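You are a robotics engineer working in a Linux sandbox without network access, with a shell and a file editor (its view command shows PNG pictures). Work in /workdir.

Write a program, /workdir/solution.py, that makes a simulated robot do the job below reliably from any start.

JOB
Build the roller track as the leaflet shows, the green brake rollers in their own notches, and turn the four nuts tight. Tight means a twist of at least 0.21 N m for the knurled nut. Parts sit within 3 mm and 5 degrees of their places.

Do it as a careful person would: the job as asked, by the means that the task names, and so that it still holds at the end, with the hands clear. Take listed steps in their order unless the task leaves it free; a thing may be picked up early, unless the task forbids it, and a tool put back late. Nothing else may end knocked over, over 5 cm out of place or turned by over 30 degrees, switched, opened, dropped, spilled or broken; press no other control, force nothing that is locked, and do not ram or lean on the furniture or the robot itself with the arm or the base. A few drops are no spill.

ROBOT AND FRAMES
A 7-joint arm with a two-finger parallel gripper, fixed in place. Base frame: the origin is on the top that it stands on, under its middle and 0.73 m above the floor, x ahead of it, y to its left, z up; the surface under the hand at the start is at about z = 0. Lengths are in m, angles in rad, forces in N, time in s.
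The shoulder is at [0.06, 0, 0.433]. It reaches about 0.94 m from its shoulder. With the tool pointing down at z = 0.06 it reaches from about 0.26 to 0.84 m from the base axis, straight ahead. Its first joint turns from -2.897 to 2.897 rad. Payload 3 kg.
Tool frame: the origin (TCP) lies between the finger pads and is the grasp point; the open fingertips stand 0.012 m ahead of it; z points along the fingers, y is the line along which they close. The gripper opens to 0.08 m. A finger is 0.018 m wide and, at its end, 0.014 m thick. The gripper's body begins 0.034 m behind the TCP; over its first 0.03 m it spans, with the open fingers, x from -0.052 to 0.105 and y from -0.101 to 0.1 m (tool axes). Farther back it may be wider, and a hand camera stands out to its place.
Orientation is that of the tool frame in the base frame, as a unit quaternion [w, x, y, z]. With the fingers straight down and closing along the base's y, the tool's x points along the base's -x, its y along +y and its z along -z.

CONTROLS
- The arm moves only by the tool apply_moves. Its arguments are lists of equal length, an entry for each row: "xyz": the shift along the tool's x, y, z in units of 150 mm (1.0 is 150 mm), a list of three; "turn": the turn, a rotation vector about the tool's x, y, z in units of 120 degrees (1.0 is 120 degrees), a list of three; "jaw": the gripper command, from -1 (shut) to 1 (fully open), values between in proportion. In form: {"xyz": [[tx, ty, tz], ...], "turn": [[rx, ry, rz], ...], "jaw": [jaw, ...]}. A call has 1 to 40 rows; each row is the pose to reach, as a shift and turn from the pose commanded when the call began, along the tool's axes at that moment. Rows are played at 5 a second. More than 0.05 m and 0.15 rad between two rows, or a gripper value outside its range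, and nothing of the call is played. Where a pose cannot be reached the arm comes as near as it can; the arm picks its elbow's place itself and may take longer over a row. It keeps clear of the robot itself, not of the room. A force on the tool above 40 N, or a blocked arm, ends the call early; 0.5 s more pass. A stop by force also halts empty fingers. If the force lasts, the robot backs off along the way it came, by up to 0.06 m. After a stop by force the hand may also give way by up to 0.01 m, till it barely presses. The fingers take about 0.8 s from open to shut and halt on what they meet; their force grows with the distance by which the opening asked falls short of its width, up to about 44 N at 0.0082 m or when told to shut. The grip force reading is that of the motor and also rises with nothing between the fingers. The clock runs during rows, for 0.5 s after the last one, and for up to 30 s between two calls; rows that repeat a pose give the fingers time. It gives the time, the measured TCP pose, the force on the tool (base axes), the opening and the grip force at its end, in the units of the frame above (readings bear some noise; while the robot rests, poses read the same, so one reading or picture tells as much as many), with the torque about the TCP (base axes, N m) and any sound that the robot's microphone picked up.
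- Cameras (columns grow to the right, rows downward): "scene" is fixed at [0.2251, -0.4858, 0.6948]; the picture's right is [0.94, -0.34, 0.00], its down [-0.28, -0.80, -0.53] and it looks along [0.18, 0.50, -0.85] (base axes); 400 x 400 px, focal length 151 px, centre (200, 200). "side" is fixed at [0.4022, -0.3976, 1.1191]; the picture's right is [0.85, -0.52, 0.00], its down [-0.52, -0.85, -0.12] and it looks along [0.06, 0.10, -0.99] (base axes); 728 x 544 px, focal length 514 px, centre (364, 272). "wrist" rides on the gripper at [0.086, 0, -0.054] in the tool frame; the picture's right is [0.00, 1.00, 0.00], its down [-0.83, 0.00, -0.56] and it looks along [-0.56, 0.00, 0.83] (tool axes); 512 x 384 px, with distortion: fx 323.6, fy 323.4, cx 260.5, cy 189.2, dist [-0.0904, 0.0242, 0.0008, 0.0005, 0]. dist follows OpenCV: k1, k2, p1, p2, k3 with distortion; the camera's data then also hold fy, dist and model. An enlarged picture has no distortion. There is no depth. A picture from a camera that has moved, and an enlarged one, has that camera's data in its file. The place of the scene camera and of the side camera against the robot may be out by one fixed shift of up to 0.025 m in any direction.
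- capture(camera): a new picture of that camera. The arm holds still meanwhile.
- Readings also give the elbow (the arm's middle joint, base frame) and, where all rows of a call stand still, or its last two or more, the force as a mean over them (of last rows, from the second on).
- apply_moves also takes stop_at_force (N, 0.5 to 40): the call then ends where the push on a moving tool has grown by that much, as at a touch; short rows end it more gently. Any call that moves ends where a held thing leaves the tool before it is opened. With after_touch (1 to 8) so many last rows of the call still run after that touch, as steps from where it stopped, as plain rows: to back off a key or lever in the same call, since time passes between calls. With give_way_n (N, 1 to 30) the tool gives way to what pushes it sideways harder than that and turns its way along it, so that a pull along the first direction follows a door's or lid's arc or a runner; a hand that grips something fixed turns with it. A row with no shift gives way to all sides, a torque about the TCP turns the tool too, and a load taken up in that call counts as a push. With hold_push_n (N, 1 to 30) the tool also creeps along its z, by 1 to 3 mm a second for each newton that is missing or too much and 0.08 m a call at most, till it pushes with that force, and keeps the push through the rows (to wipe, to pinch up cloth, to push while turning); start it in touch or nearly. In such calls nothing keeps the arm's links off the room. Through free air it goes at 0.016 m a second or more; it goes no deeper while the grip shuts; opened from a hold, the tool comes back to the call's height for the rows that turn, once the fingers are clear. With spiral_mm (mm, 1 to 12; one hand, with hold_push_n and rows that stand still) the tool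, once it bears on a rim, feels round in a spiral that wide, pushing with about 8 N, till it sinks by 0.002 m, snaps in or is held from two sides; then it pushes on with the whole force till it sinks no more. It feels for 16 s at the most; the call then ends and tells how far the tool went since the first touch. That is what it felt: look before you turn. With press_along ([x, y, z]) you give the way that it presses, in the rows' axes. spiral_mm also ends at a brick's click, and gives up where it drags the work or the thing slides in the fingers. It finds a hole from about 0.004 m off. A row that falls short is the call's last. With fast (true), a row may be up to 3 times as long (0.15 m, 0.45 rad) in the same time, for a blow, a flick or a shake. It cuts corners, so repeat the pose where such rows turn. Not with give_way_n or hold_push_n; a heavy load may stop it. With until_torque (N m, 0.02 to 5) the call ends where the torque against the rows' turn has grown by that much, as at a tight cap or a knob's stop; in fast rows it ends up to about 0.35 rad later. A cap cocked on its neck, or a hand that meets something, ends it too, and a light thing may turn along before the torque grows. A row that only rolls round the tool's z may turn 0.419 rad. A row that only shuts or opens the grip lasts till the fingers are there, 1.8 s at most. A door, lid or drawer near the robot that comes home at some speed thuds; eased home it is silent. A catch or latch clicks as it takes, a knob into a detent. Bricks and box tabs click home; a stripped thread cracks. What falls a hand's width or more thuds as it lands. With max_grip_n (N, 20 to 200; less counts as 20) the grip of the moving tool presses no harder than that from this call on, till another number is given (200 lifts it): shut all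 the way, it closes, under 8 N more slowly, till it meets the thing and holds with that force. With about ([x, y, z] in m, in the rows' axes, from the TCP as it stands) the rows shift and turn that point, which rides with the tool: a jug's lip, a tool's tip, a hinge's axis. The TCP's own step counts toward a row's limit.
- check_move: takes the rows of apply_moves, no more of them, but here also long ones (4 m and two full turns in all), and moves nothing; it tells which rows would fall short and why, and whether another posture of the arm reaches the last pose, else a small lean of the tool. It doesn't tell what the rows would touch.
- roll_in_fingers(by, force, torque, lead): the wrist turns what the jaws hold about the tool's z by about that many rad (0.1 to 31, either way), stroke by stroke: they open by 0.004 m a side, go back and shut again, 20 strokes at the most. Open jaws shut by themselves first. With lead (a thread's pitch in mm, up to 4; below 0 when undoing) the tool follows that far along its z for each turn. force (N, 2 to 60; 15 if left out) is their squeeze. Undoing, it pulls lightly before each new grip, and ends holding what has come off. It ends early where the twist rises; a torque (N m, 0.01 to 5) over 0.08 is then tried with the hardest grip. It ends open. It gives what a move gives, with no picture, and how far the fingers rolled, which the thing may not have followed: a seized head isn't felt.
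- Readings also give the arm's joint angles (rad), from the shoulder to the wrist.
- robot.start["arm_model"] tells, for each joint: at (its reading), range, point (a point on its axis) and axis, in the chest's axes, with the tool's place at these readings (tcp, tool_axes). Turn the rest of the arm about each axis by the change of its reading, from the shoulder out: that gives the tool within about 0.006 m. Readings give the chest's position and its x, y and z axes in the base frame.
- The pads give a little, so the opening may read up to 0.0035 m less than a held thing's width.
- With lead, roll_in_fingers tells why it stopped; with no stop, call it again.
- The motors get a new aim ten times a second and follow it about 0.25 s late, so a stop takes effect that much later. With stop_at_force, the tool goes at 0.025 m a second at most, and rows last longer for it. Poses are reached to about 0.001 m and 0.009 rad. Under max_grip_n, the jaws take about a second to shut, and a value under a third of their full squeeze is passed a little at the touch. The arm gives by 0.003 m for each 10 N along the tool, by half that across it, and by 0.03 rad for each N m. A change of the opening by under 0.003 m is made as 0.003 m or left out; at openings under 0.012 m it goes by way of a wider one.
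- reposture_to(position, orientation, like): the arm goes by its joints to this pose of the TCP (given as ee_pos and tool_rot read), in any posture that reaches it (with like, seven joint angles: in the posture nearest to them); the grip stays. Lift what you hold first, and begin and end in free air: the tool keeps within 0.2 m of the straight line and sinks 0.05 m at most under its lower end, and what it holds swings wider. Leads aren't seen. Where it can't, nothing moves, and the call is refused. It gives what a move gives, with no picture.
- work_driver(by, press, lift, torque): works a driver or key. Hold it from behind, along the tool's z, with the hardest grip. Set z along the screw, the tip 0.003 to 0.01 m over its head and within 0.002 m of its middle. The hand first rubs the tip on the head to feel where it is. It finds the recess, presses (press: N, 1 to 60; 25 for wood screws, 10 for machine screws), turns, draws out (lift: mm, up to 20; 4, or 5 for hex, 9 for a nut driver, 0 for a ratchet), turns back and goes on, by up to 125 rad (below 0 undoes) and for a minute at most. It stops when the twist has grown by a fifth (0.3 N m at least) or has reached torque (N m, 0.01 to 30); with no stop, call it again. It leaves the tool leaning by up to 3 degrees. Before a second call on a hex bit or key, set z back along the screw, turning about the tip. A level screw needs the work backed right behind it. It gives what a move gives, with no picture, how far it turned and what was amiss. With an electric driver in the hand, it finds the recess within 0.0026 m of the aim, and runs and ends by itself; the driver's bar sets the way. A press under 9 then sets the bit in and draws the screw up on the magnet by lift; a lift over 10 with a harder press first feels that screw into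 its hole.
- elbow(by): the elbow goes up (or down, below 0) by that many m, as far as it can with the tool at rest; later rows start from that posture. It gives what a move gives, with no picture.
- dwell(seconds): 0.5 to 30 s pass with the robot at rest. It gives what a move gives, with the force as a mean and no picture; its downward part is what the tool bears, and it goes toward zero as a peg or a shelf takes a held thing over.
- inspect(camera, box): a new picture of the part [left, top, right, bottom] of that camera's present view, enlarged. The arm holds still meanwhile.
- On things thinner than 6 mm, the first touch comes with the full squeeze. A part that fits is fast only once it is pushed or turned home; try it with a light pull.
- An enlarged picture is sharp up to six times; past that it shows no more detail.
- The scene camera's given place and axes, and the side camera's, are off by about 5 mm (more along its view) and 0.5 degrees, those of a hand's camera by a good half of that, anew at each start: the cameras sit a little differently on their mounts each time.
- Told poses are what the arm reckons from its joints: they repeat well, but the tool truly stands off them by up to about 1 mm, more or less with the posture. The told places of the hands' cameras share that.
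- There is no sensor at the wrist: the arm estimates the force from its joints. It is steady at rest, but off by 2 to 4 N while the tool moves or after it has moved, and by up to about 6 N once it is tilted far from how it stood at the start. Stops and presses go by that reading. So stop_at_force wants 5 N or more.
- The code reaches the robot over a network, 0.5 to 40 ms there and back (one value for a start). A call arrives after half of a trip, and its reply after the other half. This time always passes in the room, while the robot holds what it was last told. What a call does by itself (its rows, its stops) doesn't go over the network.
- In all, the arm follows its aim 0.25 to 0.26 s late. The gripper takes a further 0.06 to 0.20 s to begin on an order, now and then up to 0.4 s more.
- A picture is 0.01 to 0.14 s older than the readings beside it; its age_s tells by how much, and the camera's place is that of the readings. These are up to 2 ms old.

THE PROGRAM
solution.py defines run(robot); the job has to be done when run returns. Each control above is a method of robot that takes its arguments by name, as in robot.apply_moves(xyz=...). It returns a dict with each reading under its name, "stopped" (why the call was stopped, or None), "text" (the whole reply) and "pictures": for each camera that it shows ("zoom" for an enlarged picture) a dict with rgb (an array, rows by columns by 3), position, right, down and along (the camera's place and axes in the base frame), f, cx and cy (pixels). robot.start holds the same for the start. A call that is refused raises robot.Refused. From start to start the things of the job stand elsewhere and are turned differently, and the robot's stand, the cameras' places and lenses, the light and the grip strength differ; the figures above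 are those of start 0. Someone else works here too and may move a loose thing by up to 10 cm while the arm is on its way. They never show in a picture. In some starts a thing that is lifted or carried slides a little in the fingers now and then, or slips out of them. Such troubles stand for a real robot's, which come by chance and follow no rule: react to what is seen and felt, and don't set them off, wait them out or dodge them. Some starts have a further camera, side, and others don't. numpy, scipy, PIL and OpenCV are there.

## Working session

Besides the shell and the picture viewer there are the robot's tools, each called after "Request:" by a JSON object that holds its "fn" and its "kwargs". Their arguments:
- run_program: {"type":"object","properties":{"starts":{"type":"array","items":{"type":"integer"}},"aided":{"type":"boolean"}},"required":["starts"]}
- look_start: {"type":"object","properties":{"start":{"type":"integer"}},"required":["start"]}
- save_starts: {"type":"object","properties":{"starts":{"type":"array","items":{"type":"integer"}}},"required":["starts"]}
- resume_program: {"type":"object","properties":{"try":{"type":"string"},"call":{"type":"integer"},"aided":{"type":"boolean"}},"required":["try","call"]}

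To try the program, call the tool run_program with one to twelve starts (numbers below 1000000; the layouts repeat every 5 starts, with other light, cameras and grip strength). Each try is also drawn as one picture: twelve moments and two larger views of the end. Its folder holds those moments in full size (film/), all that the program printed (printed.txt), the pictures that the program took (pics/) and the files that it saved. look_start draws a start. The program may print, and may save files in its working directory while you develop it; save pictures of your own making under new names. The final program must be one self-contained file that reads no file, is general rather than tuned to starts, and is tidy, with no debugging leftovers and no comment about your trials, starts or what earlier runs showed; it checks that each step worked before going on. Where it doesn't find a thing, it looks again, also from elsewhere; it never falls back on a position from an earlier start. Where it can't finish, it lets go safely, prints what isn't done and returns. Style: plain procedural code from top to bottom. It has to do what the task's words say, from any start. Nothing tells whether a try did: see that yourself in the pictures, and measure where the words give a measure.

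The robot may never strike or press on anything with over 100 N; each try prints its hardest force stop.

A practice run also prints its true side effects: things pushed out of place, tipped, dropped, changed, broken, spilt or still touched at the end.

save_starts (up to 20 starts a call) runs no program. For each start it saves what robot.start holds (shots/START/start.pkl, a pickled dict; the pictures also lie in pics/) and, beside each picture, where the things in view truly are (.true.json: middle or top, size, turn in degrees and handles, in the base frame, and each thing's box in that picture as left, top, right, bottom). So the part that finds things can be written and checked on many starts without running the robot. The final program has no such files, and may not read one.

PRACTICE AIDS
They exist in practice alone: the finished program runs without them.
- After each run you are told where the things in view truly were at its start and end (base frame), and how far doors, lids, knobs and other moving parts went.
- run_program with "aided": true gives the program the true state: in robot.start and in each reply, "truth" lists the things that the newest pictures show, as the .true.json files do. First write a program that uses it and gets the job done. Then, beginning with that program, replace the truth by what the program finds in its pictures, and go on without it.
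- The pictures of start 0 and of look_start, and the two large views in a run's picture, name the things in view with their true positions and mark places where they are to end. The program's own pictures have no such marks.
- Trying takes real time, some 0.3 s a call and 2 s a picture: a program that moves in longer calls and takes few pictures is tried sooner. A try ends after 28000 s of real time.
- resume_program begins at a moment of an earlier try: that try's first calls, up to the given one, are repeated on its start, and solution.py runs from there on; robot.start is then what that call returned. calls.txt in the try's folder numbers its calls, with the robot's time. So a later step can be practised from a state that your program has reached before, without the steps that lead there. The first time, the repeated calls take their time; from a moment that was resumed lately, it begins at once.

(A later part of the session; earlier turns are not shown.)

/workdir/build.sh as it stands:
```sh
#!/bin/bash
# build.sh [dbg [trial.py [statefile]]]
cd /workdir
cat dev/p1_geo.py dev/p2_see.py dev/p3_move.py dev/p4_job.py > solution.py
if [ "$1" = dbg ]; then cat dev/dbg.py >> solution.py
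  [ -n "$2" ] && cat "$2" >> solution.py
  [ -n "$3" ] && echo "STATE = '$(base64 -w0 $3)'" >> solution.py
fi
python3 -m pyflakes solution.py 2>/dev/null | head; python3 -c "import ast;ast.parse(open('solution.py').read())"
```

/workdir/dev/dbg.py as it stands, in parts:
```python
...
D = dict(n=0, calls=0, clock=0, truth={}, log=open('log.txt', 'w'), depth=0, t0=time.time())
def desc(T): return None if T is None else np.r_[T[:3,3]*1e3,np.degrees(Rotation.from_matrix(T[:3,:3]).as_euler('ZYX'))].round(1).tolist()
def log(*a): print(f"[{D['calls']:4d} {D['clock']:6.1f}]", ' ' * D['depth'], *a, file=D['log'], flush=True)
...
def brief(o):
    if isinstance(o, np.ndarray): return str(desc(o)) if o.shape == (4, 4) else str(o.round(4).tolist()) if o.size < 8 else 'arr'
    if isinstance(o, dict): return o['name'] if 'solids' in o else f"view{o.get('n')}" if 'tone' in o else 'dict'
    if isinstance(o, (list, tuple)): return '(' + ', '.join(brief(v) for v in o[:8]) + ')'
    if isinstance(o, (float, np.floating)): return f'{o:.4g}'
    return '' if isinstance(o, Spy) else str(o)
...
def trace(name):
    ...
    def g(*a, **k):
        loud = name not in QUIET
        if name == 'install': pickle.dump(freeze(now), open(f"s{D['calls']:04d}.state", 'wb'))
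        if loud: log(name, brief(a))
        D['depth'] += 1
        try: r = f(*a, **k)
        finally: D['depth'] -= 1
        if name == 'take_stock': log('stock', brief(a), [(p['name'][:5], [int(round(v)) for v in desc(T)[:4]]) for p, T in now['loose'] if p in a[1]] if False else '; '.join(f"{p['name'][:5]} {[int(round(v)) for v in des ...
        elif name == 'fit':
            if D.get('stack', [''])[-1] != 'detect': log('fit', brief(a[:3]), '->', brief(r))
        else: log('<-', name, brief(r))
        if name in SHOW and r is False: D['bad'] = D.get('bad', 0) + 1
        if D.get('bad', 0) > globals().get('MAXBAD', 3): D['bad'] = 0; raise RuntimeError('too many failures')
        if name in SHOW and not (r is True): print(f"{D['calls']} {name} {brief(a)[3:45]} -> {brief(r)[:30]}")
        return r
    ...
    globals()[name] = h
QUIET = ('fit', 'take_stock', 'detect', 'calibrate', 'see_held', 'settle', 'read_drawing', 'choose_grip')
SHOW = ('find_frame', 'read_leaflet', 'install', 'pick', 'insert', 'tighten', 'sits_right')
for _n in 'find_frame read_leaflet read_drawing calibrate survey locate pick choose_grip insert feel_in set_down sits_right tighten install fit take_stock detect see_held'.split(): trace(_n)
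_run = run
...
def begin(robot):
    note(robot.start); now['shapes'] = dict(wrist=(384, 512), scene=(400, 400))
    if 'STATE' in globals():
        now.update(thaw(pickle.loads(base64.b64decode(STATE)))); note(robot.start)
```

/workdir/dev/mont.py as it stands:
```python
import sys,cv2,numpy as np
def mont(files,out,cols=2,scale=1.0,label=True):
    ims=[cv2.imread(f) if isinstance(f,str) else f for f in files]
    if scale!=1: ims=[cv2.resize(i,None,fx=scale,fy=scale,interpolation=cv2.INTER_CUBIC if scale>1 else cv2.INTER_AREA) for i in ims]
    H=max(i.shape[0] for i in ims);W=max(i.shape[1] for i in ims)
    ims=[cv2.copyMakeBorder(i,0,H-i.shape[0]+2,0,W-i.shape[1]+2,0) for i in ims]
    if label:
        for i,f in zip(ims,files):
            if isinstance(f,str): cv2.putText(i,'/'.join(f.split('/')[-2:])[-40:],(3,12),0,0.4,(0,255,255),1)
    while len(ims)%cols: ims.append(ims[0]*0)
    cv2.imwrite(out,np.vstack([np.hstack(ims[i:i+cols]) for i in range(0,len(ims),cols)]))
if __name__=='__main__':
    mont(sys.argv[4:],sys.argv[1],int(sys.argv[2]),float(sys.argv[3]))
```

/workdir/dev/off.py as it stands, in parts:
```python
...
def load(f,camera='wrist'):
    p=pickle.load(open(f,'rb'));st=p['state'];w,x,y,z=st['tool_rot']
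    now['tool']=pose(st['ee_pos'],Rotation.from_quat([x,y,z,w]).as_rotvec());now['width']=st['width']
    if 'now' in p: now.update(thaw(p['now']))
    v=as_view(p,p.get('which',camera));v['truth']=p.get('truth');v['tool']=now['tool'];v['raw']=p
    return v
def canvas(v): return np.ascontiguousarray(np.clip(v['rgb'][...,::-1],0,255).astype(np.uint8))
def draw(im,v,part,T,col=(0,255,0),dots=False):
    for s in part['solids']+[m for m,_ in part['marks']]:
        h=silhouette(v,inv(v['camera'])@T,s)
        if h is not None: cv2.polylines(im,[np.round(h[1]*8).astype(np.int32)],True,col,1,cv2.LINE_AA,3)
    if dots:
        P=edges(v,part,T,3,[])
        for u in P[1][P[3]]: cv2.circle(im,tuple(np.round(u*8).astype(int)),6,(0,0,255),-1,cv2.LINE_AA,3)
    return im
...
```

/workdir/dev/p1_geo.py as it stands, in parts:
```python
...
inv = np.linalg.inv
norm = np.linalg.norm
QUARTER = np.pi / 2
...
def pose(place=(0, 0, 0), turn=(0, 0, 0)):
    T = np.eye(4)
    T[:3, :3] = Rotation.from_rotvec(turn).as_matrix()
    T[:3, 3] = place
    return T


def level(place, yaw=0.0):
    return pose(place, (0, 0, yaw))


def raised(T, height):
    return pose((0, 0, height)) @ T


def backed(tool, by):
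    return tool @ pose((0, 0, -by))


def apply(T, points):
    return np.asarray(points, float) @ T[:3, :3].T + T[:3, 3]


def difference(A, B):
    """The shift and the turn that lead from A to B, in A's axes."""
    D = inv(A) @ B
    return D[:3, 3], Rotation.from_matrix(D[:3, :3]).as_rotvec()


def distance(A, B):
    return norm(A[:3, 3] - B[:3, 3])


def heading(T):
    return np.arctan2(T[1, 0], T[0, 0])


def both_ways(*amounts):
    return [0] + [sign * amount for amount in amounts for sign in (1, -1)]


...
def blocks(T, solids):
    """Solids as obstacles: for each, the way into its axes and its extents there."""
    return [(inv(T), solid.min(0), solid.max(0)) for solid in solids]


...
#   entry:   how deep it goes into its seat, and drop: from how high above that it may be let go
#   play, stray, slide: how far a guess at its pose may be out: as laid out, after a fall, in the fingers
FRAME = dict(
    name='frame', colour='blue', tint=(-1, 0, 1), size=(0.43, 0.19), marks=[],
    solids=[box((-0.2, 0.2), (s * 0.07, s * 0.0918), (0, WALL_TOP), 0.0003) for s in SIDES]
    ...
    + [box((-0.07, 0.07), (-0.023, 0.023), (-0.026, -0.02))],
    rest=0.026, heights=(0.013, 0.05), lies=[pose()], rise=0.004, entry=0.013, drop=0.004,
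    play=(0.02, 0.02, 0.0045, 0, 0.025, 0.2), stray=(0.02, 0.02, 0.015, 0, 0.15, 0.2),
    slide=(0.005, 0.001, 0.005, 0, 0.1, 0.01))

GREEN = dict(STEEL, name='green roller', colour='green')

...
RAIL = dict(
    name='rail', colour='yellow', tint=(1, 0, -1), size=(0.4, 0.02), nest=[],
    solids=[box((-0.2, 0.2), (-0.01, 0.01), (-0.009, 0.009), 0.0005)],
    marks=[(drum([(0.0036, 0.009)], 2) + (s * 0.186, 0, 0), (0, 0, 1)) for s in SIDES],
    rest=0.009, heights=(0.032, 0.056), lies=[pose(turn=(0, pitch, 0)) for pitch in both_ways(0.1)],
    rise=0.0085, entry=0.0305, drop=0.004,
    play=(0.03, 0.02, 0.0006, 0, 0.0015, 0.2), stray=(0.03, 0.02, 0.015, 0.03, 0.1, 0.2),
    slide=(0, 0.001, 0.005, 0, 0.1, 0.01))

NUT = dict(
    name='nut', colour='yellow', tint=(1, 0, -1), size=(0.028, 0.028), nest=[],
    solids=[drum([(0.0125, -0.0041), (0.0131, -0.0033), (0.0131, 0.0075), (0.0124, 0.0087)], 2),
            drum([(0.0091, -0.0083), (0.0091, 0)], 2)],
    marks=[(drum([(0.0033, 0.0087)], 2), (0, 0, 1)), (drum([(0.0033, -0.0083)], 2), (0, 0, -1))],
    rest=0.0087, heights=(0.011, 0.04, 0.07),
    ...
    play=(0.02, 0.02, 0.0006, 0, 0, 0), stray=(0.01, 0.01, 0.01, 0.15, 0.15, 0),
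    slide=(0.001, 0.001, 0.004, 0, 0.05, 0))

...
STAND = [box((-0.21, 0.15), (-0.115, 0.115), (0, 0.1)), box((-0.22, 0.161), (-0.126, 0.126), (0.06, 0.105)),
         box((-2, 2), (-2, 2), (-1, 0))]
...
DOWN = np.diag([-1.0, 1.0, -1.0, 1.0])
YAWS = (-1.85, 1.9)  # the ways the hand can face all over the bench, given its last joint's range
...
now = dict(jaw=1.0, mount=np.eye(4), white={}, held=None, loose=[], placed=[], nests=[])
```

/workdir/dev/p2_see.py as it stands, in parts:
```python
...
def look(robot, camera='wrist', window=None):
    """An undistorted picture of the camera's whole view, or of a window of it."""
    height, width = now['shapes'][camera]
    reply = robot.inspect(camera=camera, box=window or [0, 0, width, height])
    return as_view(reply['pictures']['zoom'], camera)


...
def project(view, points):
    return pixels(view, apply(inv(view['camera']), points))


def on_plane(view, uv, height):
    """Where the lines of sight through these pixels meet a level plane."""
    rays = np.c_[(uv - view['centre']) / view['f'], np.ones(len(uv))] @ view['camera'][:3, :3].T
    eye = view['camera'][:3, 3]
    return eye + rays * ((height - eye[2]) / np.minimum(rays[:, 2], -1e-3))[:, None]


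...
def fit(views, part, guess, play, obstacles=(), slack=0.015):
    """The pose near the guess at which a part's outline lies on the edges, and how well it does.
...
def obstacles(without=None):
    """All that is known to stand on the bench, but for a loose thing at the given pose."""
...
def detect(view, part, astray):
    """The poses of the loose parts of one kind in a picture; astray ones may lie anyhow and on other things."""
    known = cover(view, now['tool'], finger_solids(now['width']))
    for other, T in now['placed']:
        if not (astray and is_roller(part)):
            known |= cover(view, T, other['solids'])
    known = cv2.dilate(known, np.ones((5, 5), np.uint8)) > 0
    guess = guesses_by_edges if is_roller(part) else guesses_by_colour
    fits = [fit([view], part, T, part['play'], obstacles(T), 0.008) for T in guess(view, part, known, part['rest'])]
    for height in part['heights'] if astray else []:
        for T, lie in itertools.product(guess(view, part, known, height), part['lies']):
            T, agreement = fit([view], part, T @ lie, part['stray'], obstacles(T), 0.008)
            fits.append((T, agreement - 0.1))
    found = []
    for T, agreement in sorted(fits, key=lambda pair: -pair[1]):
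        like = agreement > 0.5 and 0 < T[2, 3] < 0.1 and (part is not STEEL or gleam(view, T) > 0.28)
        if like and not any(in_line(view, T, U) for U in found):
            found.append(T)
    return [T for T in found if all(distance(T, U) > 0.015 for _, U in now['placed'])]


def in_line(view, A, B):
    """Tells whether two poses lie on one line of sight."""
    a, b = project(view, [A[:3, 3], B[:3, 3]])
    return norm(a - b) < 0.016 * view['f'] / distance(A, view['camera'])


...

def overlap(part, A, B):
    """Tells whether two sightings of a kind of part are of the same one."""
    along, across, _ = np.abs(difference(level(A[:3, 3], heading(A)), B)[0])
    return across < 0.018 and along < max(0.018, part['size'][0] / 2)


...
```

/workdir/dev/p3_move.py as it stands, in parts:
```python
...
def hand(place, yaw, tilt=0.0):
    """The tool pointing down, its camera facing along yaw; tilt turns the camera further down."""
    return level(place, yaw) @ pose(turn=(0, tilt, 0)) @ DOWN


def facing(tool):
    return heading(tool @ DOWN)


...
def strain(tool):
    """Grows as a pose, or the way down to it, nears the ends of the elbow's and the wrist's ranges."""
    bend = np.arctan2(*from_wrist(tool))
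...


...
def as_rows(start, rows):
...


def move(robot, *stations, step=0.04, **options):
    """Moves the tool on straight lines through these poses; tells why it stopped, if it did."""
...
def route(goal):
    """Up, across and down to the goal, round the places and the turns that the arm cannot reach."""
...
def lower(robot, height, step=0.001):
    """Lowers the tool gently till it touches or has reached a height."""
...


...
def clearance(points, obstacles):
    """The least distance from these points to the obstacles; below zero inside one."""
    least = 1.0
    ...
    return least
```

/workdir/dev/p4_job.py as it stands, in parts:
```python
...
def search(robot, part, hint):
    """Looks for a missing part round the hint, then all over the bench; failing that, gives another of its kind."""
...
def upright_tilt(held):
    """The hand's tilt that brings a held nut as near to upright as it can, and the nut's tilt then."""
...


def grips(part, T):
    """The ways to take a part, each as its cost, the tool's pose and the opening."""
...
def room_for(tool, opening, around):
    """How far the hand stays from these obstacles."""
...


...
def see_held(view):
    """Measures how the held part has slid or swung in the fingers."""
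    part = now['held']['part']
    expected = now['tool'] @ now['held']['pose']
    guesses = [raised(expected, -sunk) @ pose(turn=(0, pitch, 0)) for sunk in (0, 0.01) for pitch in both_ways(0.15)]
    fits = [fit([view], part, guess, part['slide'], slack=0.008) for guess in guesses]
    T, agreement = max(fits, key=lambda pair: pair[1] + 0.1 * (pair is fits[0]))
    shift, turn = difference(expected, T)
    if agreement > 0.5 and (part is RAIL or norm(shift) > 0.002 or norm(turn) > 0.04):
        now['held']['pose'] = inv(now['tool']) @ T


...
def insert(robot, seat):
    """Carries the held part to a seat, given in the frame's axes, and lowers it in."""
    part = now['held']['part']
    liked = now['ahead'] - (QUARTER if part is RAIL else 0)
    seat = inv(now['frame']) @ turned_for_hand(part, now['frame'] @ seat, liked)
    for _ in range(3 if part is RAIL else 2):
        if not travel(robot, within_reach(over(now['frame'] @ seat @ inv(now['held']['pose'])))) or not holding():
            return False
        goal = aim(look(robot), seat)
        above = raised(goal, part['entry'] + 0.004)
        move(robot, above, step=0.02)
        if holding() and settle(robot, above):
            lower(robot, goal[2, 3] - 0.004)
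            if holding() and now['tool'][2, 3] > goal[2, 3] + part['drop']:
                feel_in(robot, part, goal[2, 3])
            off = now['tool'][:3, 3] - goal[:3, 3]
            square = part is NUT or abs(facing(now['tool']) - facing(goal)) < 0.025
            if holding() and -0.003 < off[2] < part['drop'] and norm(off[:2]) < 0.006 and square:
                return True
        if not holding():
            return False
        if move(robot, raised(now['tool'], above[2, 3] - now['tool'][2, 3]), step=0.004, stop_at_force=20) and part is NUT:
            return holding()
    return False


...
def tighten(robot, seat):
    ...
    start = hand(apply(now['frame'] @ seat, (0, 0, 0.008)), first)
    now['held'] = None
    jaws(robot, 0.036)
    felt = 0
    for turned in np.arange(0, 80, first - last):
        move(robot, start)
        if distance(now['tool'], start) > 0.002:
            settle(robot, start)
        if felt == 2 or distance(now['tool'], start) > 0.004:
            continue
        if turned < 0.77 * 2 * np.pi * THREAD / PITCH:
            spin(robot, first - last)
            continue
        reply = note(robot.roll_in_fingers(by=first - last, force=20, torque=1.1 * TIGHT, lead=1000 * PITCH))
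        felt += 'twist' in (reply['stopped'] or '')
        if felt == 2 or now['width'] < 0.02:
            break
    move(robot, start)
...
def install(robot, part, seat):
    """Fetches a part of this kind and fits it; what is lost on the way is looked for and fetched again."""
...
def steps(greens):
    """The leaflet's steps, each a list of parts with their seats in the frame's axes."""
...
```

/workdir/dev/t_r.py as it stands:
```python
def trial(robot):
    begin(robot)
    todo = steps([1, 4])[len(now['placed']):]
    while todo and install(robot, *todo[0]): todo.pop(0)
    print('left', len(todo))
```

```bash
cd /workdir; cat > dev/sub.py <<'E'
def sub(path, pairs):
    s=open(path).read()
    for a,b in pairs:
        assert s.count(a)==1,(path,a,s.count(a))
        s=s.replace(a,b)
    open(path,'w').write(s)
E
cd dev; python3 - <<'E'
from sub import sub
sub('p4_job.py',[("        if felt == 2 or distance(now['tool'], start) > 0.004:\n            continue","        if distance(now['tool'], start) > 0.004:\n            continue")])
sub('p2_see.py',[
('''        if like and not any(in_line(view, T, U) for U in found):
            found.append(T)
    return [T for T in found if all(distance(T, U) > 0.015 for _, U in now['placed'])]


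def in_line(view, A, B):
    """Tells whether two poses lie on one line of sight."""
    a, b = project(view, [A[:3, 3], B[:3, 3]])
    return norm(a - b) < 0.016 * view['f'] / distance(A, view['camera'])
''','''        taken = found + [U for other, U in now['placed'] if other['size'] == part['size']]
        if like and not any(overlap(part, seen_at(view, T, U[2, 3]), U, 0.014) for U in taken):
            found.append(T)
    return found


def seen_at(view, T, height):
    """A pose moved along its line of sight to another height."""
    return level(on_plane(view, project(view, T[None, :3, 3]), height)[0], heading(T))
'''),
('''def overlap(part, A, B):
    """Tells whether two sightings of a kind of part are of the same one."""
    along, across, _ = np.abs(difference(level(A[:3, 3], heading(A)), B)[0])
    return across < 0.018 and along < max(0.018, part['size'][0] / 2)
''','''def overlap(part, A, B, within=0.018):
    """Tells whether two sightings of a kind of part are of the same one."""
    along, across, _ = np.abs(difference(level(A[:3, 3], heading(A)), B)[0])
    parallel = part is NUT or abs(np.sin(heading(A) - heading(B))) < 0.35
    return parallel and across < within and along < max(within, part['size'][0] / 2)
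''')])
s=open('dbg.py').read()
s=s.replace("'choose_grip')","'handiest')").replace("pick choose_grip insert","search pick handiest aim insert")
s=s.replace("if name in SHOW and not (r is True):","if name in SHOW and not (r is True or (name == 'tighten' and all(r)) or name == 'read_leaflet'):")
s=s.replace("SHOW = ('find_frame',","SHOW = ('search', 'set_down', 'feel_in', 'find_frame',").replace("'see_held', 'settle'","'see_held', 'aim', 'settle'")
s=s.replace("if D.get('stack', [''])[-1] != 'detect': log(","if D.get('stack', [''])[-1] not in ('detect', 'see_held'): log(")
s=s.replace("        else: log('<-', name, brief(r))","        elif name == 'see_held': log('held', desc(now['tool'] @ now['held']['pose']), 'in', desc(DOWN @ now['held']['pose']))\n        elif name == 'handiest': log('handiest', r[0] is not None and desc(r[0] @ DOWN), r[1])\n        elif name != 'detect': log('<-', name, brief(r))")
s=s.replace("globals().get('MAXBAD', 3)","globals().get('MAXBAD', 6)")
open('dbg.py','w').write(s)
open('t_r.py','w').write('''def trial(robot):
    begin(robot)
    todo = sum(steps([1, 4]), [])[len(now['placed']):]
    while todo and install(robot, *todo[0]): todo.pop(0)
    print('left', len(todo))
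''')
E
cat > o11.py <<'E'
from off import *
import re
# nut seat checks
for d in sorted(glob.glob('/workdir/runs/029*')+glob.glob('/workdir/runs/030*')):
    L=open(d+'/log.txt').read().split('\n'); act=None
    for l in L:
        m=re.search(r'sits_right \(, nut, \[([^\]]*)\]',l)
        if m: act=np.array([float(v) for v in m.group(1).split(',')])[:3]/1e3
        if '<- sits_right' in l: act=None
        m=re.search(r'view (\d+) wrist',l)
        if m and act is not None:
            v=load(f'{d}/v{int(m.group(1)):03d}.pkl'); goal=now['frame']@level(act)
            others=[b for b in obstacles() if clearance(goal[None,:3,3],[b])>0]
            out=[]
            for tint in (NUT['tint'],None):
                T,a=fit([v],dict(NUT,tint=tint),goal,(.0005,.0005,.005,0,0,0),others,.003); out+=[(difference(goal,T)[0]*1e3).round(1),round(a,2)]
            T,a=fit([v],dict(NUT,tint=None),raised(goal,-.007),(.0005,.0005,.005,0,0,0),others,.003); out+=['| wrong z',(difference(raised(goal,-.007),T)[0]*1e3).round(1),round(a,2)]
            print(d[-2:],m.group(1),(act[:2]*1e3).astype(int),*out)
E
python3 o11.py
```

```text
14 5 [186 -81] [0.5 0.3 0.4] 0.49 [0.5 0.2 0.6] 0.81 | wrong z [ 0.1  0.  -1.4] 0.41
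14 6 [186 -81] [ 0.  -0.   1.6] 0.55 [0.2 0.  0.4] 0.83 | wrong z [0.1 0.2 6.8] 0.83
14 14 [186  81] [-0.2  0.   0.8] 0.81 [-0.2  0.   0.8] 0.86 | wrong z [-0.1  0.  -2.3] 0.13
22 65 [-186  -81] [0.2 0.  0.5] 0.86 [ 0.2 -0.   0.5] 0.9 | wrong z [ 0.3  0.1 -1.9] 0.38
22 69 [-186   81] [0.3 0.  0.4] 0.89 [ 0.3 -0.   0.4] 0.9 | wrong z [ 0.2  0.  -1.6] 0.27
22 73 [186 -81] [0.3 0.2 0.6] 0.31 [0.4 0.1 0.9] 0.67 | wrong z [ 0.2  0.1 -1.6] 0.15
22 74 [186 -81] [0.3 0.2 2.1] 0.38 [0.3 0.1 1.2] 0.58 | wrong z [0.3 0.3 7.5] 0.65
25 63 [-186  -81] [ 0.4  0.1 -0. ] 0.76 [ 0.4  0.1 -0. ] 0.84 | wrong z [0.4 0.1 6.9] 0.86
25 67 [-186   81] [ 0.1 -0.  -0.1] 0.86 [ 0.1 -0.1 -0.1] 0.9 | wrong z [ 0.1 -0.   6.8] 0.91
25 71 [186 -81] [0.6 0.3 0.2] 0.26 [0.6 0.2 0.5] 0.61 | wrong z [-0.1 -0.  -1.4] 0.46
25 72 [186 -81] [-0.   0.2  3.9] 0.57 [0.3 0.1 0.7] 0.75 | wrong z [0.2 0.2 7.2] 0.67
26 61 [-186  -81] [0.3 0.  0.3] 0.74 [ 0.3 -0.   0.3] 0.88 | wrong z [-0.  -0.  -1.3] 0.24
26 65 [-186   81] [-0.1 -0.1  0.7] 0.84 [-0.1 -0.2  0.7] 0.92 | wrong z [-0.2 -0.2 -2.5] 0.34
26 69 [186 -81] [0.2 0.1 0.2] 0.43 [0.3 0.  0.5] 0.89 | wrong z [0.5 0.3 2.7] 0.39
26 70 [186 -81] [-0.  -0.   1.1] 0.32 [ 0.1 -0.   0.5] 0.78 | wrong z [0.  0.1 6.9] 0.79
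28 66 [-186  -81] [0.6 0.1 0.5] 0.82 [0.6 0.1 0.5] 0.89 | wrong z [ 0.1 -0.  -2.8] 0.38
28 70 [-186   81] [0.3 0.  0.7] 0.72 [0.3 0.1 0.7] 0.79 | wrong z [-0.1 -0.2 -2.5] 0.3
28 74 [186 -81] [0.6 0.3 0.7] 0.48 [0.6 0.2 1. ] 0.82 | wrong z [ 0.3  0.2 -2.2] 0.45
28 75 [186 -81] [0.3 0.2 2.2] 0.38 [0.2 0.1 1.5] 0.71 | wrong z [0.2 0.3 7.6] 0.65
```

```bash
cd /workdir/dev; cat > o12.py <<'E'
from off import *
import re,collections
R=collections.defaultdict(list)
for d in sorted(glob.glob('/workdir/runs/028*')+glob.glob('/workdir/runs/030*')):
    L=open(d+'/log.txt').read().split('\n')
    for i,l in enumerate(L):
        if 'truth held' in l:
            m=re.search(r'view (\d+) wrist',L[i+1])
            v=load(f'{d}/v{int(m.group(1)):03d}.pkl'); part=now['held']['part']
            E=now['tool']@now['held']['pose']
            t=min(v['truth'],key=lambda t:norm(np.array(t['centre'])-E[:3,3])); c=np.array(t['centre'])
            T,a=fit([v],part,E,part['slide'],slack=.008)
            see_held(v); U=now['tool']@now['held']['pose']
            e0=(c-E[:3,3])*1e3; e1=(c-U[:3,3])*1e3; ch=not np.allclose(U,E)
            R[part['name']].append((a,*(c-T[:3,3])*1e3))
            if (ch and part is not RAIL) or norm(e1[:2])>1.5 or abs(e1[2])>2 or a<.5: print(d[-2:],m.group(1),part['name'],'before',e0.round(1),'after',e1.round(1),'a',round(a,2),'pitch',desc(U)[4],'true tilt',t.get('tilt'),'changed' if ch else '')
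for k,r in R.items(): r=np.array(r); print(k,len(r),'agree min/med',r[:,0].min().round(2),np.median(r[:,0]).round(2),'fit err med',np.median(r[:,1:],0).round(1),'p90',np.percentile(np.abs(r[:,1:]),90,axis=0).round(1))
E
time python3 o12.py
```

```text
11 18 steel roller before [-0.2  0.4 -0.7] after [-0.6  0.3  1.5] a 0.74 pitch 0.8 true tilt 61 changed
11 34 steel roller before [-1.1  0.5 -0.4] after [-1.3  0.1  1.6] a 0.64 pitch 0.5 true tilt 21 changed
12 15 steel roller before [-0.5 -2.8  6.1] after [-0.8  0.7  0.2] a 0.71 pitch 5.4 true tilt 8 changed
12 19 steel roller before [-0.2 -1.9  3.2] after [-0.8  0.6  1.6] a 0.68 pitch 3.9 true tilt 3 changed
12 31 steel roller before [-0.9  1.3 -0.8] after [-0.9  1.3 -0.8] a 0.7 pitch 0.1 true tilt 8 
12 37 steel roller before [-0.5 -0.1  0.5] after [-1.4 -0.2  3.1] a 0.66 pitch 2.3 true tilt 23 changed
12 41 green roller before [-0.1 -1.6  1. ] after [-0.2  1.   1.7] a 0.77 pitch 1.0 true tilt 27 changed
13 39 green roller before [ 0.1  1.5 -3.1] after [-0.3  1.3 -0.7] a 0.72 pitch -0.3 true tilt 25 changed
13 40 green roller before [-0.5  1.7 -2.7] after [-0.9  1.5 -0.5] a 0.68 pitch -0.3 true tilt 25 changed
14 15 steel roller before [0.  0.4 2.6] after [-0.6  2.1  1.3] a 0.72 pitch 3.4 true tilt 2 changed
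14 19 steel roller before [-0.5 -1.3  3.8] after [-1.3  1.1  1.9] a 0.68 pitch 4.2 true tilt 3 changed
14 23 steel roller before [-0.2  2.2 -0.5] after [-0.8  1.9  1.8] a 0.7 pitch 1.4 true tilt 0 changed
14 31 steel roller before [ 0.   2.  -0.5] after [ 0.   2.  -0.5] a 0.72 pitch 0.1 true tilt 15 
14 35 steel roller before [-0.2  1.2  0.5] after [-1.1  1.8  2.6] a 0.72 pitch 2.4 true tilt 21 changed
14 39 green roller before [-1.   1.4 -1.5] after [-1.6  2.   0.5] a 0.78 pitch 0.7 true tilt 27 changed
14 47 steel roller before [-0.   1.6 -0.4] after [-0.   1.6 -0.4] a 0.77 pitch 0.1 true tilt 0 
15 15 steel roller before [-0.3 -0.5  3.5] after [-0.3 -0.7  0.1] a 0.69 pitch 4.2 true tilt 4 changed
15 19 steel roller before [-0.5 -2.   4.2] after [-0.6  0.5  0.9] a 0.76 pitch 3.9 true tilt 3 changed
15 35 steel roller before [-0.4 -0.5 -0.2] after [-1.  -0.5  2.8] a 0.68 pitch 2.3 true tilt 22 changed
15 39 green roller before [-0.4 -1.7 -1.1] after [-0.3  0.7  0.2] a 0.79 pitch 0.8 true tilt 26 changed
15 49 end stop before [-0.3 -2.8  2.3] after [-0.2  0.1  0.7] a 0.97 pitch 2.9 true tilt 1 changed
16 14 steel roller before [ 0.2 -2.1  2.7] after [-0.4  0.4  0.4] a 0.68 pitch 3.9 true tilt 3 changed
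16 22 steel roller before [ 0.4 -2.6  4.8] after [-0.5  0.8  0.7] a 0.74 pitch 3.9 true tilt 3 changed
16 40 steel roller before [-0.   0.7 -1. ] after [-0.7  0.8  1.2] a 0.7 pitch 1.2 true tilt 22 changed
16 50 steel roller before [ 0.4  1.5 -0.8] after [ 0.4  1.5 -0.8] a 0.74 pitch -0.1 true tilt 0 
17 16 steel roller before [-0.  -2.1  4.1] after [0.  0.8 0.9] a 0.73 pitch 3.8 true tilt 3 changed
17 20 steel roller before [ 0.3 -2.5  4.7] after [0.1 0.4 0.7] a 0.65 pitch 4.0 true tilt 4 changed
17 46 green roller before [ 0.8 -1.9  3.5] after [0.9 0.5 1.8] a 0.76 pitch 0.5 true tilt 24 changed
17 58 end stop before [  0.5  -0.  -11.8] after [ 0.8 -0.5 -1.7] a 0.97 pitch 0.9 true tilt 0 changed
18 25 steel roller before [-0.1 -3.6  5.8] after [-0.3 -0.4 -0. ] a 0.72 pitch 4.0 true tilt 4 changed
18 29 steel roller before [-0.1 -2.4  4.7] after [-0.3  0.2 -0.4] a 0.65 pitch 2.8 true tilt 90 changed
19 60 nut before [-0.2 -0.2  0.2] after [-0.6 -0.3  0. ] a 0.89 pitch -3.3 true tilt 0 changed
20 19 steel roller before [-0.4  1.1 -2.2] after [-0.7  0.   1.3] a 0.76 pitch 0.6 true tilt 39 changed
20 47 green roller before [-0.5  1.  -2. ] after [-0.7  0.9  0.5] a 0.76 pitch 0.6 true tilt 26 changed
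21 24 steel roller before [ 0.3 -0.7  0.1] after [-0.5  0.5  3. ] a 0.72 pitch 1.0 true tilt 0 changed
21 49 end stop before [0.9 7.4 4. ] after [1.  3.6 5.1] a 0.78 pitch -9.0 true tilt 17 changed
22 40 steel roller before [-0.7  0.5 -0.1] after [-1.4  0.1  2.5] a 0.71 pitch 1.2 true tilt 21 changed
22 72 nut before [-0.6  0.2 -0.8] after [-0.7  0.  -0.5] a 0.88 pitch -3.1 true tilt 1 changed
22 82 nut before [-0.6 -0.8  3. ] after [-0.6 -0.9  0.8] a 0.78 pitch -1.2 true tilt 0 changed
22 83 nut before [-0.2 -2.1  0.8] after [-0.2 -2.1  0.8] a 0.78 pitch 0.0 true tilt 1 
22 87 nut before [-0.4 -0.1  3.1] after [-0.4 -0.8  0.2] a 0.82 pitch -0.8 true tilt 0 changed
23 19 steel roller before [-0.3  2.1 -0.2] after [-0.3  2.1 -0.2] a 0.74 pitch -0.1 true tilt 1 
23 70 nut before [-1.2  1.6  3.3] after [-1.3  1.4 -0.4] a 0.82 pitch -0.2 true tilt 0 changed
23 75 nut before [-1.1 -0.5  2.9] after [-1.2 -0.7 -0.4] a 0.81 pitch -0.4 true tilt 0 changed
23 76 nut before [-0.7 -1.4  0.6] after [-0.7 -1.4  0.6] a 0.82 pitch 0.1 true tilt 0 
23 80 nut before [-0.7  0.5  4. ] after [-0.8  0.4 -0.2] a 0.84 pitch -1.1 true tilt 1 changed
23 81 nut before [-0.4 -1.6  1.3] after [-0.4 -1.6  1.3] a 0.79 pitch 0.3 true tilt 0 
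24 23 steel roller before [-0.4  0.3 -0.4] after [-0.8  0.1  2.7] a 0.72 pitch 1.7 true tilt 1 changed
24 37 steel roller before [-0.1  1.2 -0.4] after [-0.6  0.8  2.3] a 0.74 pitch 1.8 true tilt 23 changed
24 41 green roller before [-0.6  1.4  0.2] after [-0.6  1.4  0.2] a 0.76 pitch -0.2 true tilt 26 
25 23 steel roller before [-0.1  1.7  0.1] after [-0.1  1.7  0.1] a 0.68 pitch 0.0 true tilt 0 
25 27 green roller before [ 0.3 -1.4 -0.2] after [0.4 1.2 0.8] a 0.76 pitch 0.4 true tilt 38 changed
25 35 steel roller before [ 0.9  1.4 -0.5] after [0.7 1.  1.7] a 0.66 pitch 0.7 true tilt 22 changed
25 39 green roller before [ 0.4 -1.6 -0.5] after [0.7 0.9 0.3] a 0.79 pitch 0.6 true tilt 27 changed
25 62 nut before [ 0.9  1.6 -0.2] after [ 0.9  1.6 -0.2] a 0.98 pitch 0.1 true tilt 1 
25 78 nut before [1.  1.7 0.3] after [1.  1.7 0.3] a 0.7 pitch 0.1 true tilt 1 
25 89 nut before [0.2 1.5 3.6] after [0.2 1.2 0.5] a 0.94 pitch -0.7 true tilt 0 changed
26 20 steel roller before [-0.2 -0.6 -0.1] after [-0.8  1.1  1.7] a 0.72 pitch 1.2 true tilt 0 changed
26 24 steel roller before [-0.6  3.6  0.3] after [-0.8  0.1  0.2] a 0.62 pitch -1.1 true tilt 7 changed
26 28 green roller before [-0.  -1.6  0.4] after [-0.1  0.7  0.8] a 0.72 pitch 0.3 true tilt 6 changed
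26 40 green roller before [-0.1 -1.1 -0.5] after [-0.2  1.3  0.7] a 0.77 pitch 0.5 true tilt 27 changed
26 44 steel roller before [-0.3  2.6 -0.5] after [-0.3  2.6 -0.5] a 0.76 pitch -0.0 true tilt 0 
26 48 end stop before [-0.1 -0.8 -0.1] after [-0.2  1.4  4.2] a 0.83 pitch 4.8 true tilt 0 changed
27 36 steel roller before [-0.   0.7 -0.3] after [-0.9  0.9  1.9] a 0.65 pitch 0.6 true tilt 23 changed
27 52 rail before [-1.3  0.5  0.4] after [-1.3  1.3  0.2] a 0.97 pitch -0.3 true tilt 1 changed
27 56 rail before [-0.1  1.1 -0.6] after [-0.1  1.8 -0.3] a 0.95 pitch 0.0 true tilt 1 changed
27 71 nut before [-0.8 -0.   3.3] after [-0.8 -0.5 -0. ] a 0.98 pitch -0.2 true tilt 0 changed
28 43 steel roller before [ 0.6 -0.4  0.1] after [ 0.1  0.5 -1.2] a 0.72 pitch -2.7 true tilt 2 changed
steel roller 105 agree min/med 0.59 0.7 fit err med [-0.4  0.5  0.7] p90 [1.  1.3 1.8]
green roller 37 agree min/med 0.68 0.76 fit err med [-0.3  0.9  0.5] p90 [1.  1.4 1.3]
end stop 16 agree min/med 0.78 0.98 fit err med [-0.2  0.2  0.4] p90 [0.8 1.4 1.6]
rail 29 agree min/med 0.88 0.95 fit err med [0.  0.3 0.1] p90 [1.1 1.  0.5]
nut 72 agree min/med 0.67 0.88 fit err med [-0.3 -0.2  0.2] p90 [1.1 1.2 0.7]
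real	0m31.445s
user	0m31.480s
sys	0m0.080s
```

```bash
cd /workdir/dev; cat > o13.py <<'E'
from off import *
ims=[]
for f in ('030_start26/v048','030_start21/v049','028_start12/v037','028_start17/v058'):
    v=load(f'/workdir/runs/{f}.pkl'); part=now['held']['part']; E=now['tool']@now['held']['pose']
    for sunk in (0,.01):
        for pitch in both_ways(.15):
            T,a=fit([v],part,raised(E,-sunk)@pose(turn=(0,pitch,0)),part['slide'],slack=.008)
            s,t=difference(E,T); print(f,sunk,pitch,(s*1e3).round(1),np.degrees(t).round(1),round(a,2))
    see_held(v); im=canvas(v); draw(im,v,part,E,(0,255,0)); draw(im,v,part,now['tool']@now['held']['pose'],(255,255,0),True); ims.append(im)
cv2.imwrite('/workdir/v/a.png',np.vstack([np.hstack(ims[:2]),np.hstack(ims[2:])]))
E
python3 o13.py
```

```text
030_start26/v048 0 0 [-0.7 -0.1 -0.9] [-0.   1.2 -0. ] 0.83
030_start26/v048 0 0.15 [-1.1 -0.1 -1.6] [-0.  2. -0.] 0.85
030_start26/v048 0 -0.15 [-0.5 -0.1 -0.4] [ 0.   0.6 -0. ] 0.84
030_start26/v048 0.01 0 [-1.  -0.1 -2.3] [-0.   2.3  0. ] 0.88
030_start26/v048 0.01 0.15 [-2.2 -0.  -4.3] [0.  4.6 0.1] 0.96
030_start26/v048 0.01 -0.15 [-0.9 -0.1 -1.7] [-0.   1.4  0. ] 0.84
030_start21/v049 0 0 [ 3.7  0.1 -1.1] [-0.  -9.4  0.2] 0.78
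030_start21/v049 0 0.15 [ 4.4  0.1 -3.6] [ 0.  -4.9  0.2] 0.76
030_start21/v049 0 -0.15 [5.2 0.  1.3] [ -0.  -12.9   0.1] 0.84
030_start21/v049 0.01 0 [ 3.8  0.1 -4.3] [-0.  -7.7  0.1] 0.8
030_start21/v049 0.01 0.15 [ 4.8  0.1 -5.9] [ 0.  -4.5  0.2] 0.76
030_start21/v049 0.01 -0.15 [ 2.7  0.1 -1.2] [ -0.  -12.9   0.1] 0.65
028_start12/v037 0 0 [ 0.2 -0.9 -2.7] [ 0.   2.  -0.1] 0.66
028_start12/v037 0 0.15 [ 0.2 -0.9 -2.9] [-0.   2.2 -0.2] 0.69
028_start12/v037 0 -0.15 [ 0.2 -0.8 -2.4] [ 0.   1.8 -0.1] 0.66
028_start12/v037 0.01 0 [ 0.2 -0.9 -3. ] [-0.   2.2 -0.2] 0.65
028_start12/v037 0.01 0.15 [ 0.2 -0.9 -3.1] [-0.   2.3 -0.2] 0.66
028_start12/v037 0.01 -0.15 [ 0.2 -0.7 -2.4] [-0.   1.8  0. ] 0.62
028_start17/v058 0 0 [  0.4   0.4 -10.1] [-0.   0.9  0.4] 0.97
028_start17/v058 0 0.15 [  0.6   0.4 -10.5] [0.  1.1 0.4] 0.93
028_start17/v058 0 -0.15 [ 0.4  0.4 -9.8] [-0.   0.6  0.3] 0.96
028_start17/v058 0.01 0 [  1.    0.3 -12.2] [-0.   1.4  0.4] 0.94
028_start17/v058 0.01 0.15 [  1.    0.3 -12.7] [0.  1.6 0.4] 0.91
028_start17/v058 0.01 -0.15 [  0.8   0.3 -11.9] [-0.   1.2  0.4] 0.95
```

View /workdir/v/a.png

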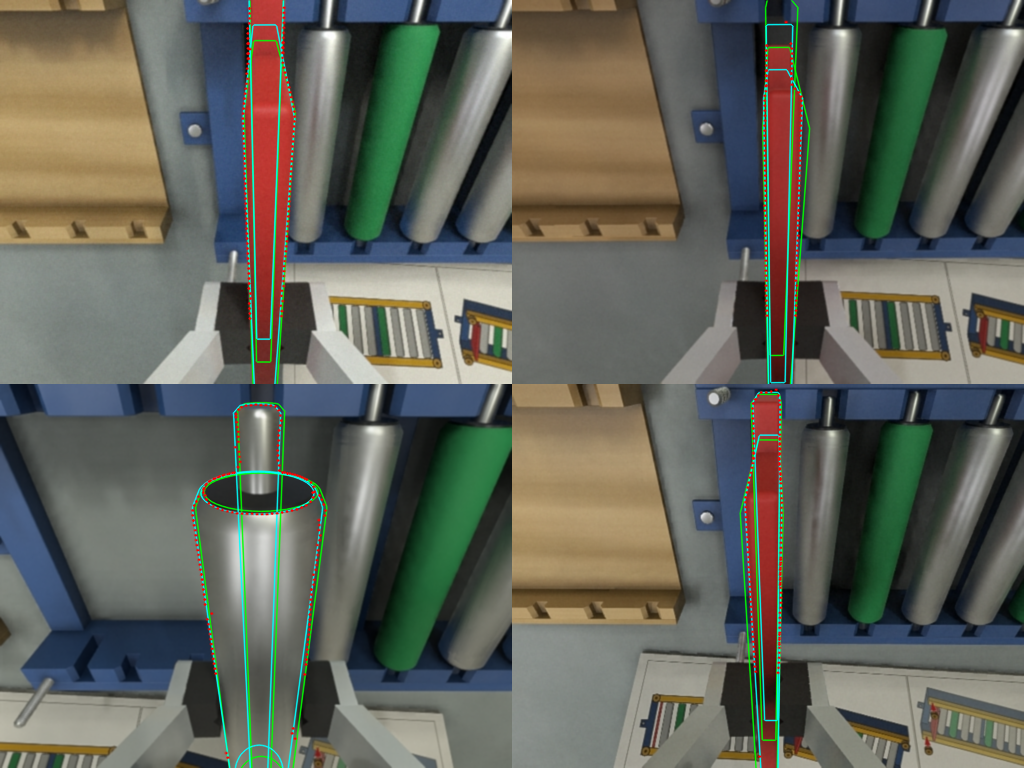

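```bash
cd /workdir/dev; python3 - <<'E'
from sub import sub
sub('p4_job.py',[('''    guesses = [raised(expected, -sunk) @ pose(turn=(0, pitch, 0)) for sunk in (0, 0.01) for pitch in both_ways(0.15)]
    fits = [fit([view], part, guess, part['slide'], slack=0.008) for guess in guesses]
    T, agreement = max(fits, key=lambda pair: pair[1] + 0.1 * (pair is fits[0]))
    shift, turn = difference(expected, T)
    if agreement > 0.5 and (part is RAIL or norm(shift) > 0.002 or norm(turn) > 0.04):
        now['held']['pose'] = inv(now['tool']) @ T
''','''    for sunk, pitch in itertools.product((0, 0.01), both_ways(0.15)):
        T, agreement = fit([view], part, raised(expected, -sunk) @ pose(turn=(0, pitch, 0)), part['slide'], slack=0.008)
        if agreement > 0.55:
            shift, turn = difference(expected, T)
            if max(norm(shift), 0.06 * norm(turn)) > part['blur']:
                now['held']['pose'] = inv(now['tool']) @ T
            return
'''),
("            lower(robot, goal[2, 3] - 0.004)\n","            lower(robot, goal[2, 3] - part['drop'] - 0.002)\n"),
("-0.003 < off[2] < part['drop'] and","abs(off[2]) < part['drop'] and")])
sub('p1_geo.py',[
("rise=0.004, entry=0.013, drop=0.004,","rise=0.004, entry=0.013, drop=0.005,"),
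("    slide=(0.005, 0.001, 0.005, 0, 0.1, 0.01))\n\nGREEN","    slide=(0.005, 0.002, 0.005, 0, 0.1, 0.015), blur=0.0035)\n\nGREEN"),
("    slide=(0.005, 0.001, 0.005, 0, 0.1, 0.01))\n\nRAIL","    slide=(0.005, 0.001, 0.005, 0, 0.1, 0.01), blur=0.003)\n\nRAIL"),
("slide=(0, 0.001, 0.005, 0, 0.1, 0.01))","slide=(0, 0.001, 0.005, 0, 0.1, 0.01), blur=0.0)"),
("slide=(0.001, 0.001, 0.004, 0, 0.05, 0))","slide=(0.001, 0.001, 0.004, 0, 0.025, 0), blur=0.002)"),
("in the fingers\nFRAME","in the fingers\n#   blur:    the least slide in the fingers that the camera can tell\nFRAME")])
E
python3 o12.py | cut -c1-125 | tail -32
cat > o14.py <<'E'
from off import *
import re,collections
# feasibility map for a nut near the base (no arm check)
v=load('/workdir/runs/030_start28/v076.pkl'); now['loose']=[]
def best(x,y):
    T=level((x,y,.0087)); around=obstacles()+blocks(np.eye(4),STAND); r=[]
    if clearance(np.array([[x,y,.01]]),around[:-1])<.016: return None
    for cost,tool,op in sorted(((c+strain(t),t,o) for c,t,o in grips(NUT,T) if YAWS[0]<facing(t)<YAWS[1]),key=lambda o:o[0]):
        if room_for(tool,op,around)>-.001: return cost,np.degrees(facing(tool)),upright_tilt(inv(tool)@T)[0],op
    return False
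xs=np.arange(-.09,.065,.015)
print('     ',*[f'{x*1e3:9.0f}' for x in xs])
for y in (-.135,-.145,-.155,-.17,-.185,-.2,-.22,-.25,-.28,-.31,-.33):
    print(f'{y*1e3:5.0f}',*[('        .' if b is None else '     NONE' if b is False else f'{b[1]:4.0f}/{b[2]:4.1f}') for b in (best(x,y) for x in xs)],flush=True)
E
time python3 o14.py
```

```text
18 25 steel roller before [-0.1 -3.6  5.8] after [-0.3 -0.4 -0. ] a 0.72 pitch 4.0 true tilt 4 changed
18 29 steel roller before [-0.1 -2.4  4.7] after [-0.2  0.2 -0.4] a 0.64 pitch 2.8 true tilt 90 changed
20 19 steel roller before [-0.4  1.1 -2.2] after [-0.8 -0.   1.4] a 0.75 pitch 0.6 true tilt 39 changed
20 47 green roller before [-0.5  1.  -2. ] after [-0.5  1.  -2. ] a 0.76 pitch 0.2 true tilt 26 
21 49 end stop before [0.9 7.4 4. ] after [1.  3.6 5.1] a 0.78 pitch -9.0 true tilt 17 changed
22 82 nut before [-0.6 -0.8  3. ] after [-0.6 -0.9  0.8] a 0.78 pitch -0.7 true tilt 0 changed
22 83 nut before [-0.2 -2.1  0.8] after [-0.2 -2.1  0.8] a 0.77 pitch 0.0 true tilt 1 
22 87 nut before [-0.4 -0.1  3.1] after [-0.4 -0.7  0.2] a 0.81 pitch -0.4 true tilt 0 changed
23 19 steel roller before [-0.3  2.1 -0.2] after [-0.3  2.1 -0.2] a 0.74 pitch -0.1 true tilt 1 
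23 70 nut before [-1.2  1.6  3.3] after [-1.3  1.4 -0.4] a 0.82 pitch -0.2 true tilt 0 changed
23 75 nut before [-1.1 -0.5  2.9] after [-1.2 -0.7 -0.4] a 0.76 pitch -0.2 true tilt 0 changed
23 76 nut before [-0.7 -1.4  0.6] after [-0.7 -1.4  0.6] a 0.83 pitch 0.1 true tilt 0 
23 80 nut before [-0.7  0.5  4. ] after [-0.8  0.4 -0.2] a 0.9 pitch -0.8 true tilt 1 changed
23 81 nut before [-0.4 -1.6  1.3] after [-0.4 -1.6  1.3] a 0.83 pitch 0.3 true tilt 0 
24 41 green roller before [-0.6  1.4  0.2] after [-0.6  1.4  0.2] a 0.76 pitch -0.2 true tilt 26 
25 23 steel roller before [-0.1  1.7  0.1] after [-0.1  1.7  0.1] a 0.68 pitch 0.0 true tilt 0 
25 35 steel roller before [ 0.9  1.4 -0.5] after [ 0.9  1.4 -0.5] a 0.66 pitch -0.0 true tilt 22 
25 39 green roller before [ 0.4 -1.6 -0.5] after [ 0.4 -1.6 -0.5] a 0.8 pitch 0.1 true tilt 27 
25 62 nut before [ 0.9  1.6 -0.2] after [ 0.9  1.6 -0.2] a 0.97 pitch 0.1 true tilt 1 
25 78 nut before [1.  1.7 0.3] after [1.  1.7 0.3] a 0.7 pitch 0.1 true tilt 1 
25 89 nut before [0.2 1.5 3.6] after [0.2 1.3 0.5] a 0.94 pitch -0.5 true tilt 0 changed
26 24 steel roller before [-0.6  3.6  0.3] after [-0.6  3.6  0.3] a 0.63 pitch -0.3 true tilt 7 
26 28 green roller before [-0.  -1.6  0.4] after [-0.  -1.6  0.4] a 0.72 pitch -0.2 true tilt 6 
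26 44 steel roller before [-0.3  2.6 -0.5] after [-0.3  2.6 -0.5] a 0.76 pitch -0.0 true tilt 0 
27 52 rail before [-1.3  0.5  0.4] after [-1.3  1.3  0.2] a 0.97 pitch -0.3 true tilt 1 changed
27 56 rail before [-0.1  1.1 -0.6] after [-0.1  1.8 -0.3] a 0.95 pitch 0.0 true tilt 1 changed
27 71 nut before [-0.8 -0.   3.3] after [-0.8 -0.5 -0.1] a 0.98 pitch -0.3 true tilt 0 changed
steel roller 105 agree min/med 0.6 0.7 fit err med [-0.4  0.5  0.7] p90 [1.  1.3 2. ]
green roller 37 agree min/med 0.68 0.76 fit err med [-0.3  0.9  0.5] p90 [1.  1.4 1.3]
end stop 16 agree min/med 0.78 0.98 fit err med [-0.2  0.2  0.4] p90 [0.8 1.4 1.6]
rail 29 agree min/med 0.88 0.95 fit err med [0.  0.3 0.1] p90 [1.1 1.  0.5]
nut 72 agree min/med 0.66 0.92 fit err med [-0.3 -0.1  0.2] p90 [1.1 1.2 0.7]
            -90       -75       -60       -45       -30       -15         0        15        30        45        60
 -135      NONE      NONE      NONE      NONE      NONE      NONE      NONE      NONE      NONE         .         .
 -145      NONE      NONE      NONE      NONE      NONE      NONE      NONE  -90/ 0.8      NONE         .         .
 -155   90/-0.5      NONE      NONE      NONE      NONE      NONE   90/-0.5   90/-0.5      NONE         .         .
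 -170   79/-0.3   79/-0.3   79/-0.3   79/-0.3   79/-0.3   79/-0.3   79/-0.3   79/-0.3      NONE         .         .
 -185  101/-0.1  101/-0.1         .         .         .   68/-0.1   68/-0.1   68/-0.3  -45/ 0.8         .         .
 -200   45/-0.5         .         .         .         .         .   56/-0.3   68/-0.1      NONE         .         .
 -220   45/-0.1         .         .         .         .         .  -45/ 0.1   68/-0.1   34/-0.3         .         .
 -250   22/ 0.0         .         .         .         .         .   22/-0.1   68/-0.1   11/-0.1         .         .
 -280   34/ 0.0         .         .         .         .         .   22/ 0.0   45/ 0.0   22/ 0.0         .         .
 -310   68/ 0.0         .         .         .         .         .  101/ 0.0   68/ 0.0   68/ 0.0         .         .
 -330   68/ 0.0   68/ 0.0   68/ 0.0   68/ 0.0   68/ 0.0   68/ 0.0   68/ 0.0   68/ 0.0   68/ 0.0   68/ 0.0   68/ 0.0
real	1m1.637s
user	1m1.780s
sys	0m0.048s
```

```bash
cd /workdir; cat > dev/t_g.py <<'E'
def trial(robot):
    begin(robot)
    # scan of the reach near the base
    move(robot, hand((.3,-.3,.3), 0.5)); move(robot, hand((.0,-.33,.16), QUARTER))
    def ok(T): return 'short' not in robot.check_move(**as_rows(now['tool'], route(backed(T,.035))[::3] + [backed(T,.035), T]))['text']
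    def limit(x, z, yaw, tilt):
        lo, hi = -.2, -.12
        if not ok(hand((x, lo, z), yaw, tilt)): return None
        for _ in range(6):
            mid = (lo + hi) / 2
            if ok(hand((x, mid, z), yaw, tilt)): lo = mid
            else: hi = mid
        return round(lo, 4)
    R = []
    for x in (-.045, .01):
        for yaw, tilt in ((90,-.3),(90,-.4),(90,-.6),(101,-.5),(79,-.5),(68,-.5),(105,-.6),(-90,.55),(-90,.7),(-90,.8),(-90,.9),(-70,.8),(-105,.8)):
            R.append((x, .019, yaw, tilt, limit(x, .019, np.radians(yaw), tilt)))
    pickle.dump(R, open('lim.pkl', 'wb'))
    move(robot, hand((.3,-.35,.3), 0.5))
    for T in (hand((.55,-.38,.4), 0, -1.5), hand((.55,-.38,.4), 0, -1.5) @ pose(turn=(0,0,QUARTER)), hand((.55,-.38,.4), 0, -1.5) @ pose(turn=(0,0,-QUARTER)), hand((.55,-.38,.4), 0, -1.5) @ pose(turn=(0,0,-3.0))):
        move(robot, T); move(robot, T)
        now['shapes']['side'] = (544, 728)
        v = look(robot, 'side'); u = project(v, apply(now['tool'], [(0.02, 0, -.05)]))[0]
        look(robot, 'side', [int(u[0]-110), int(u[1]-82), int(u[0]+110), int(u[1]+82)])
E
./build.sh dbg dev/t_g.py
```

```text
(no output)
```

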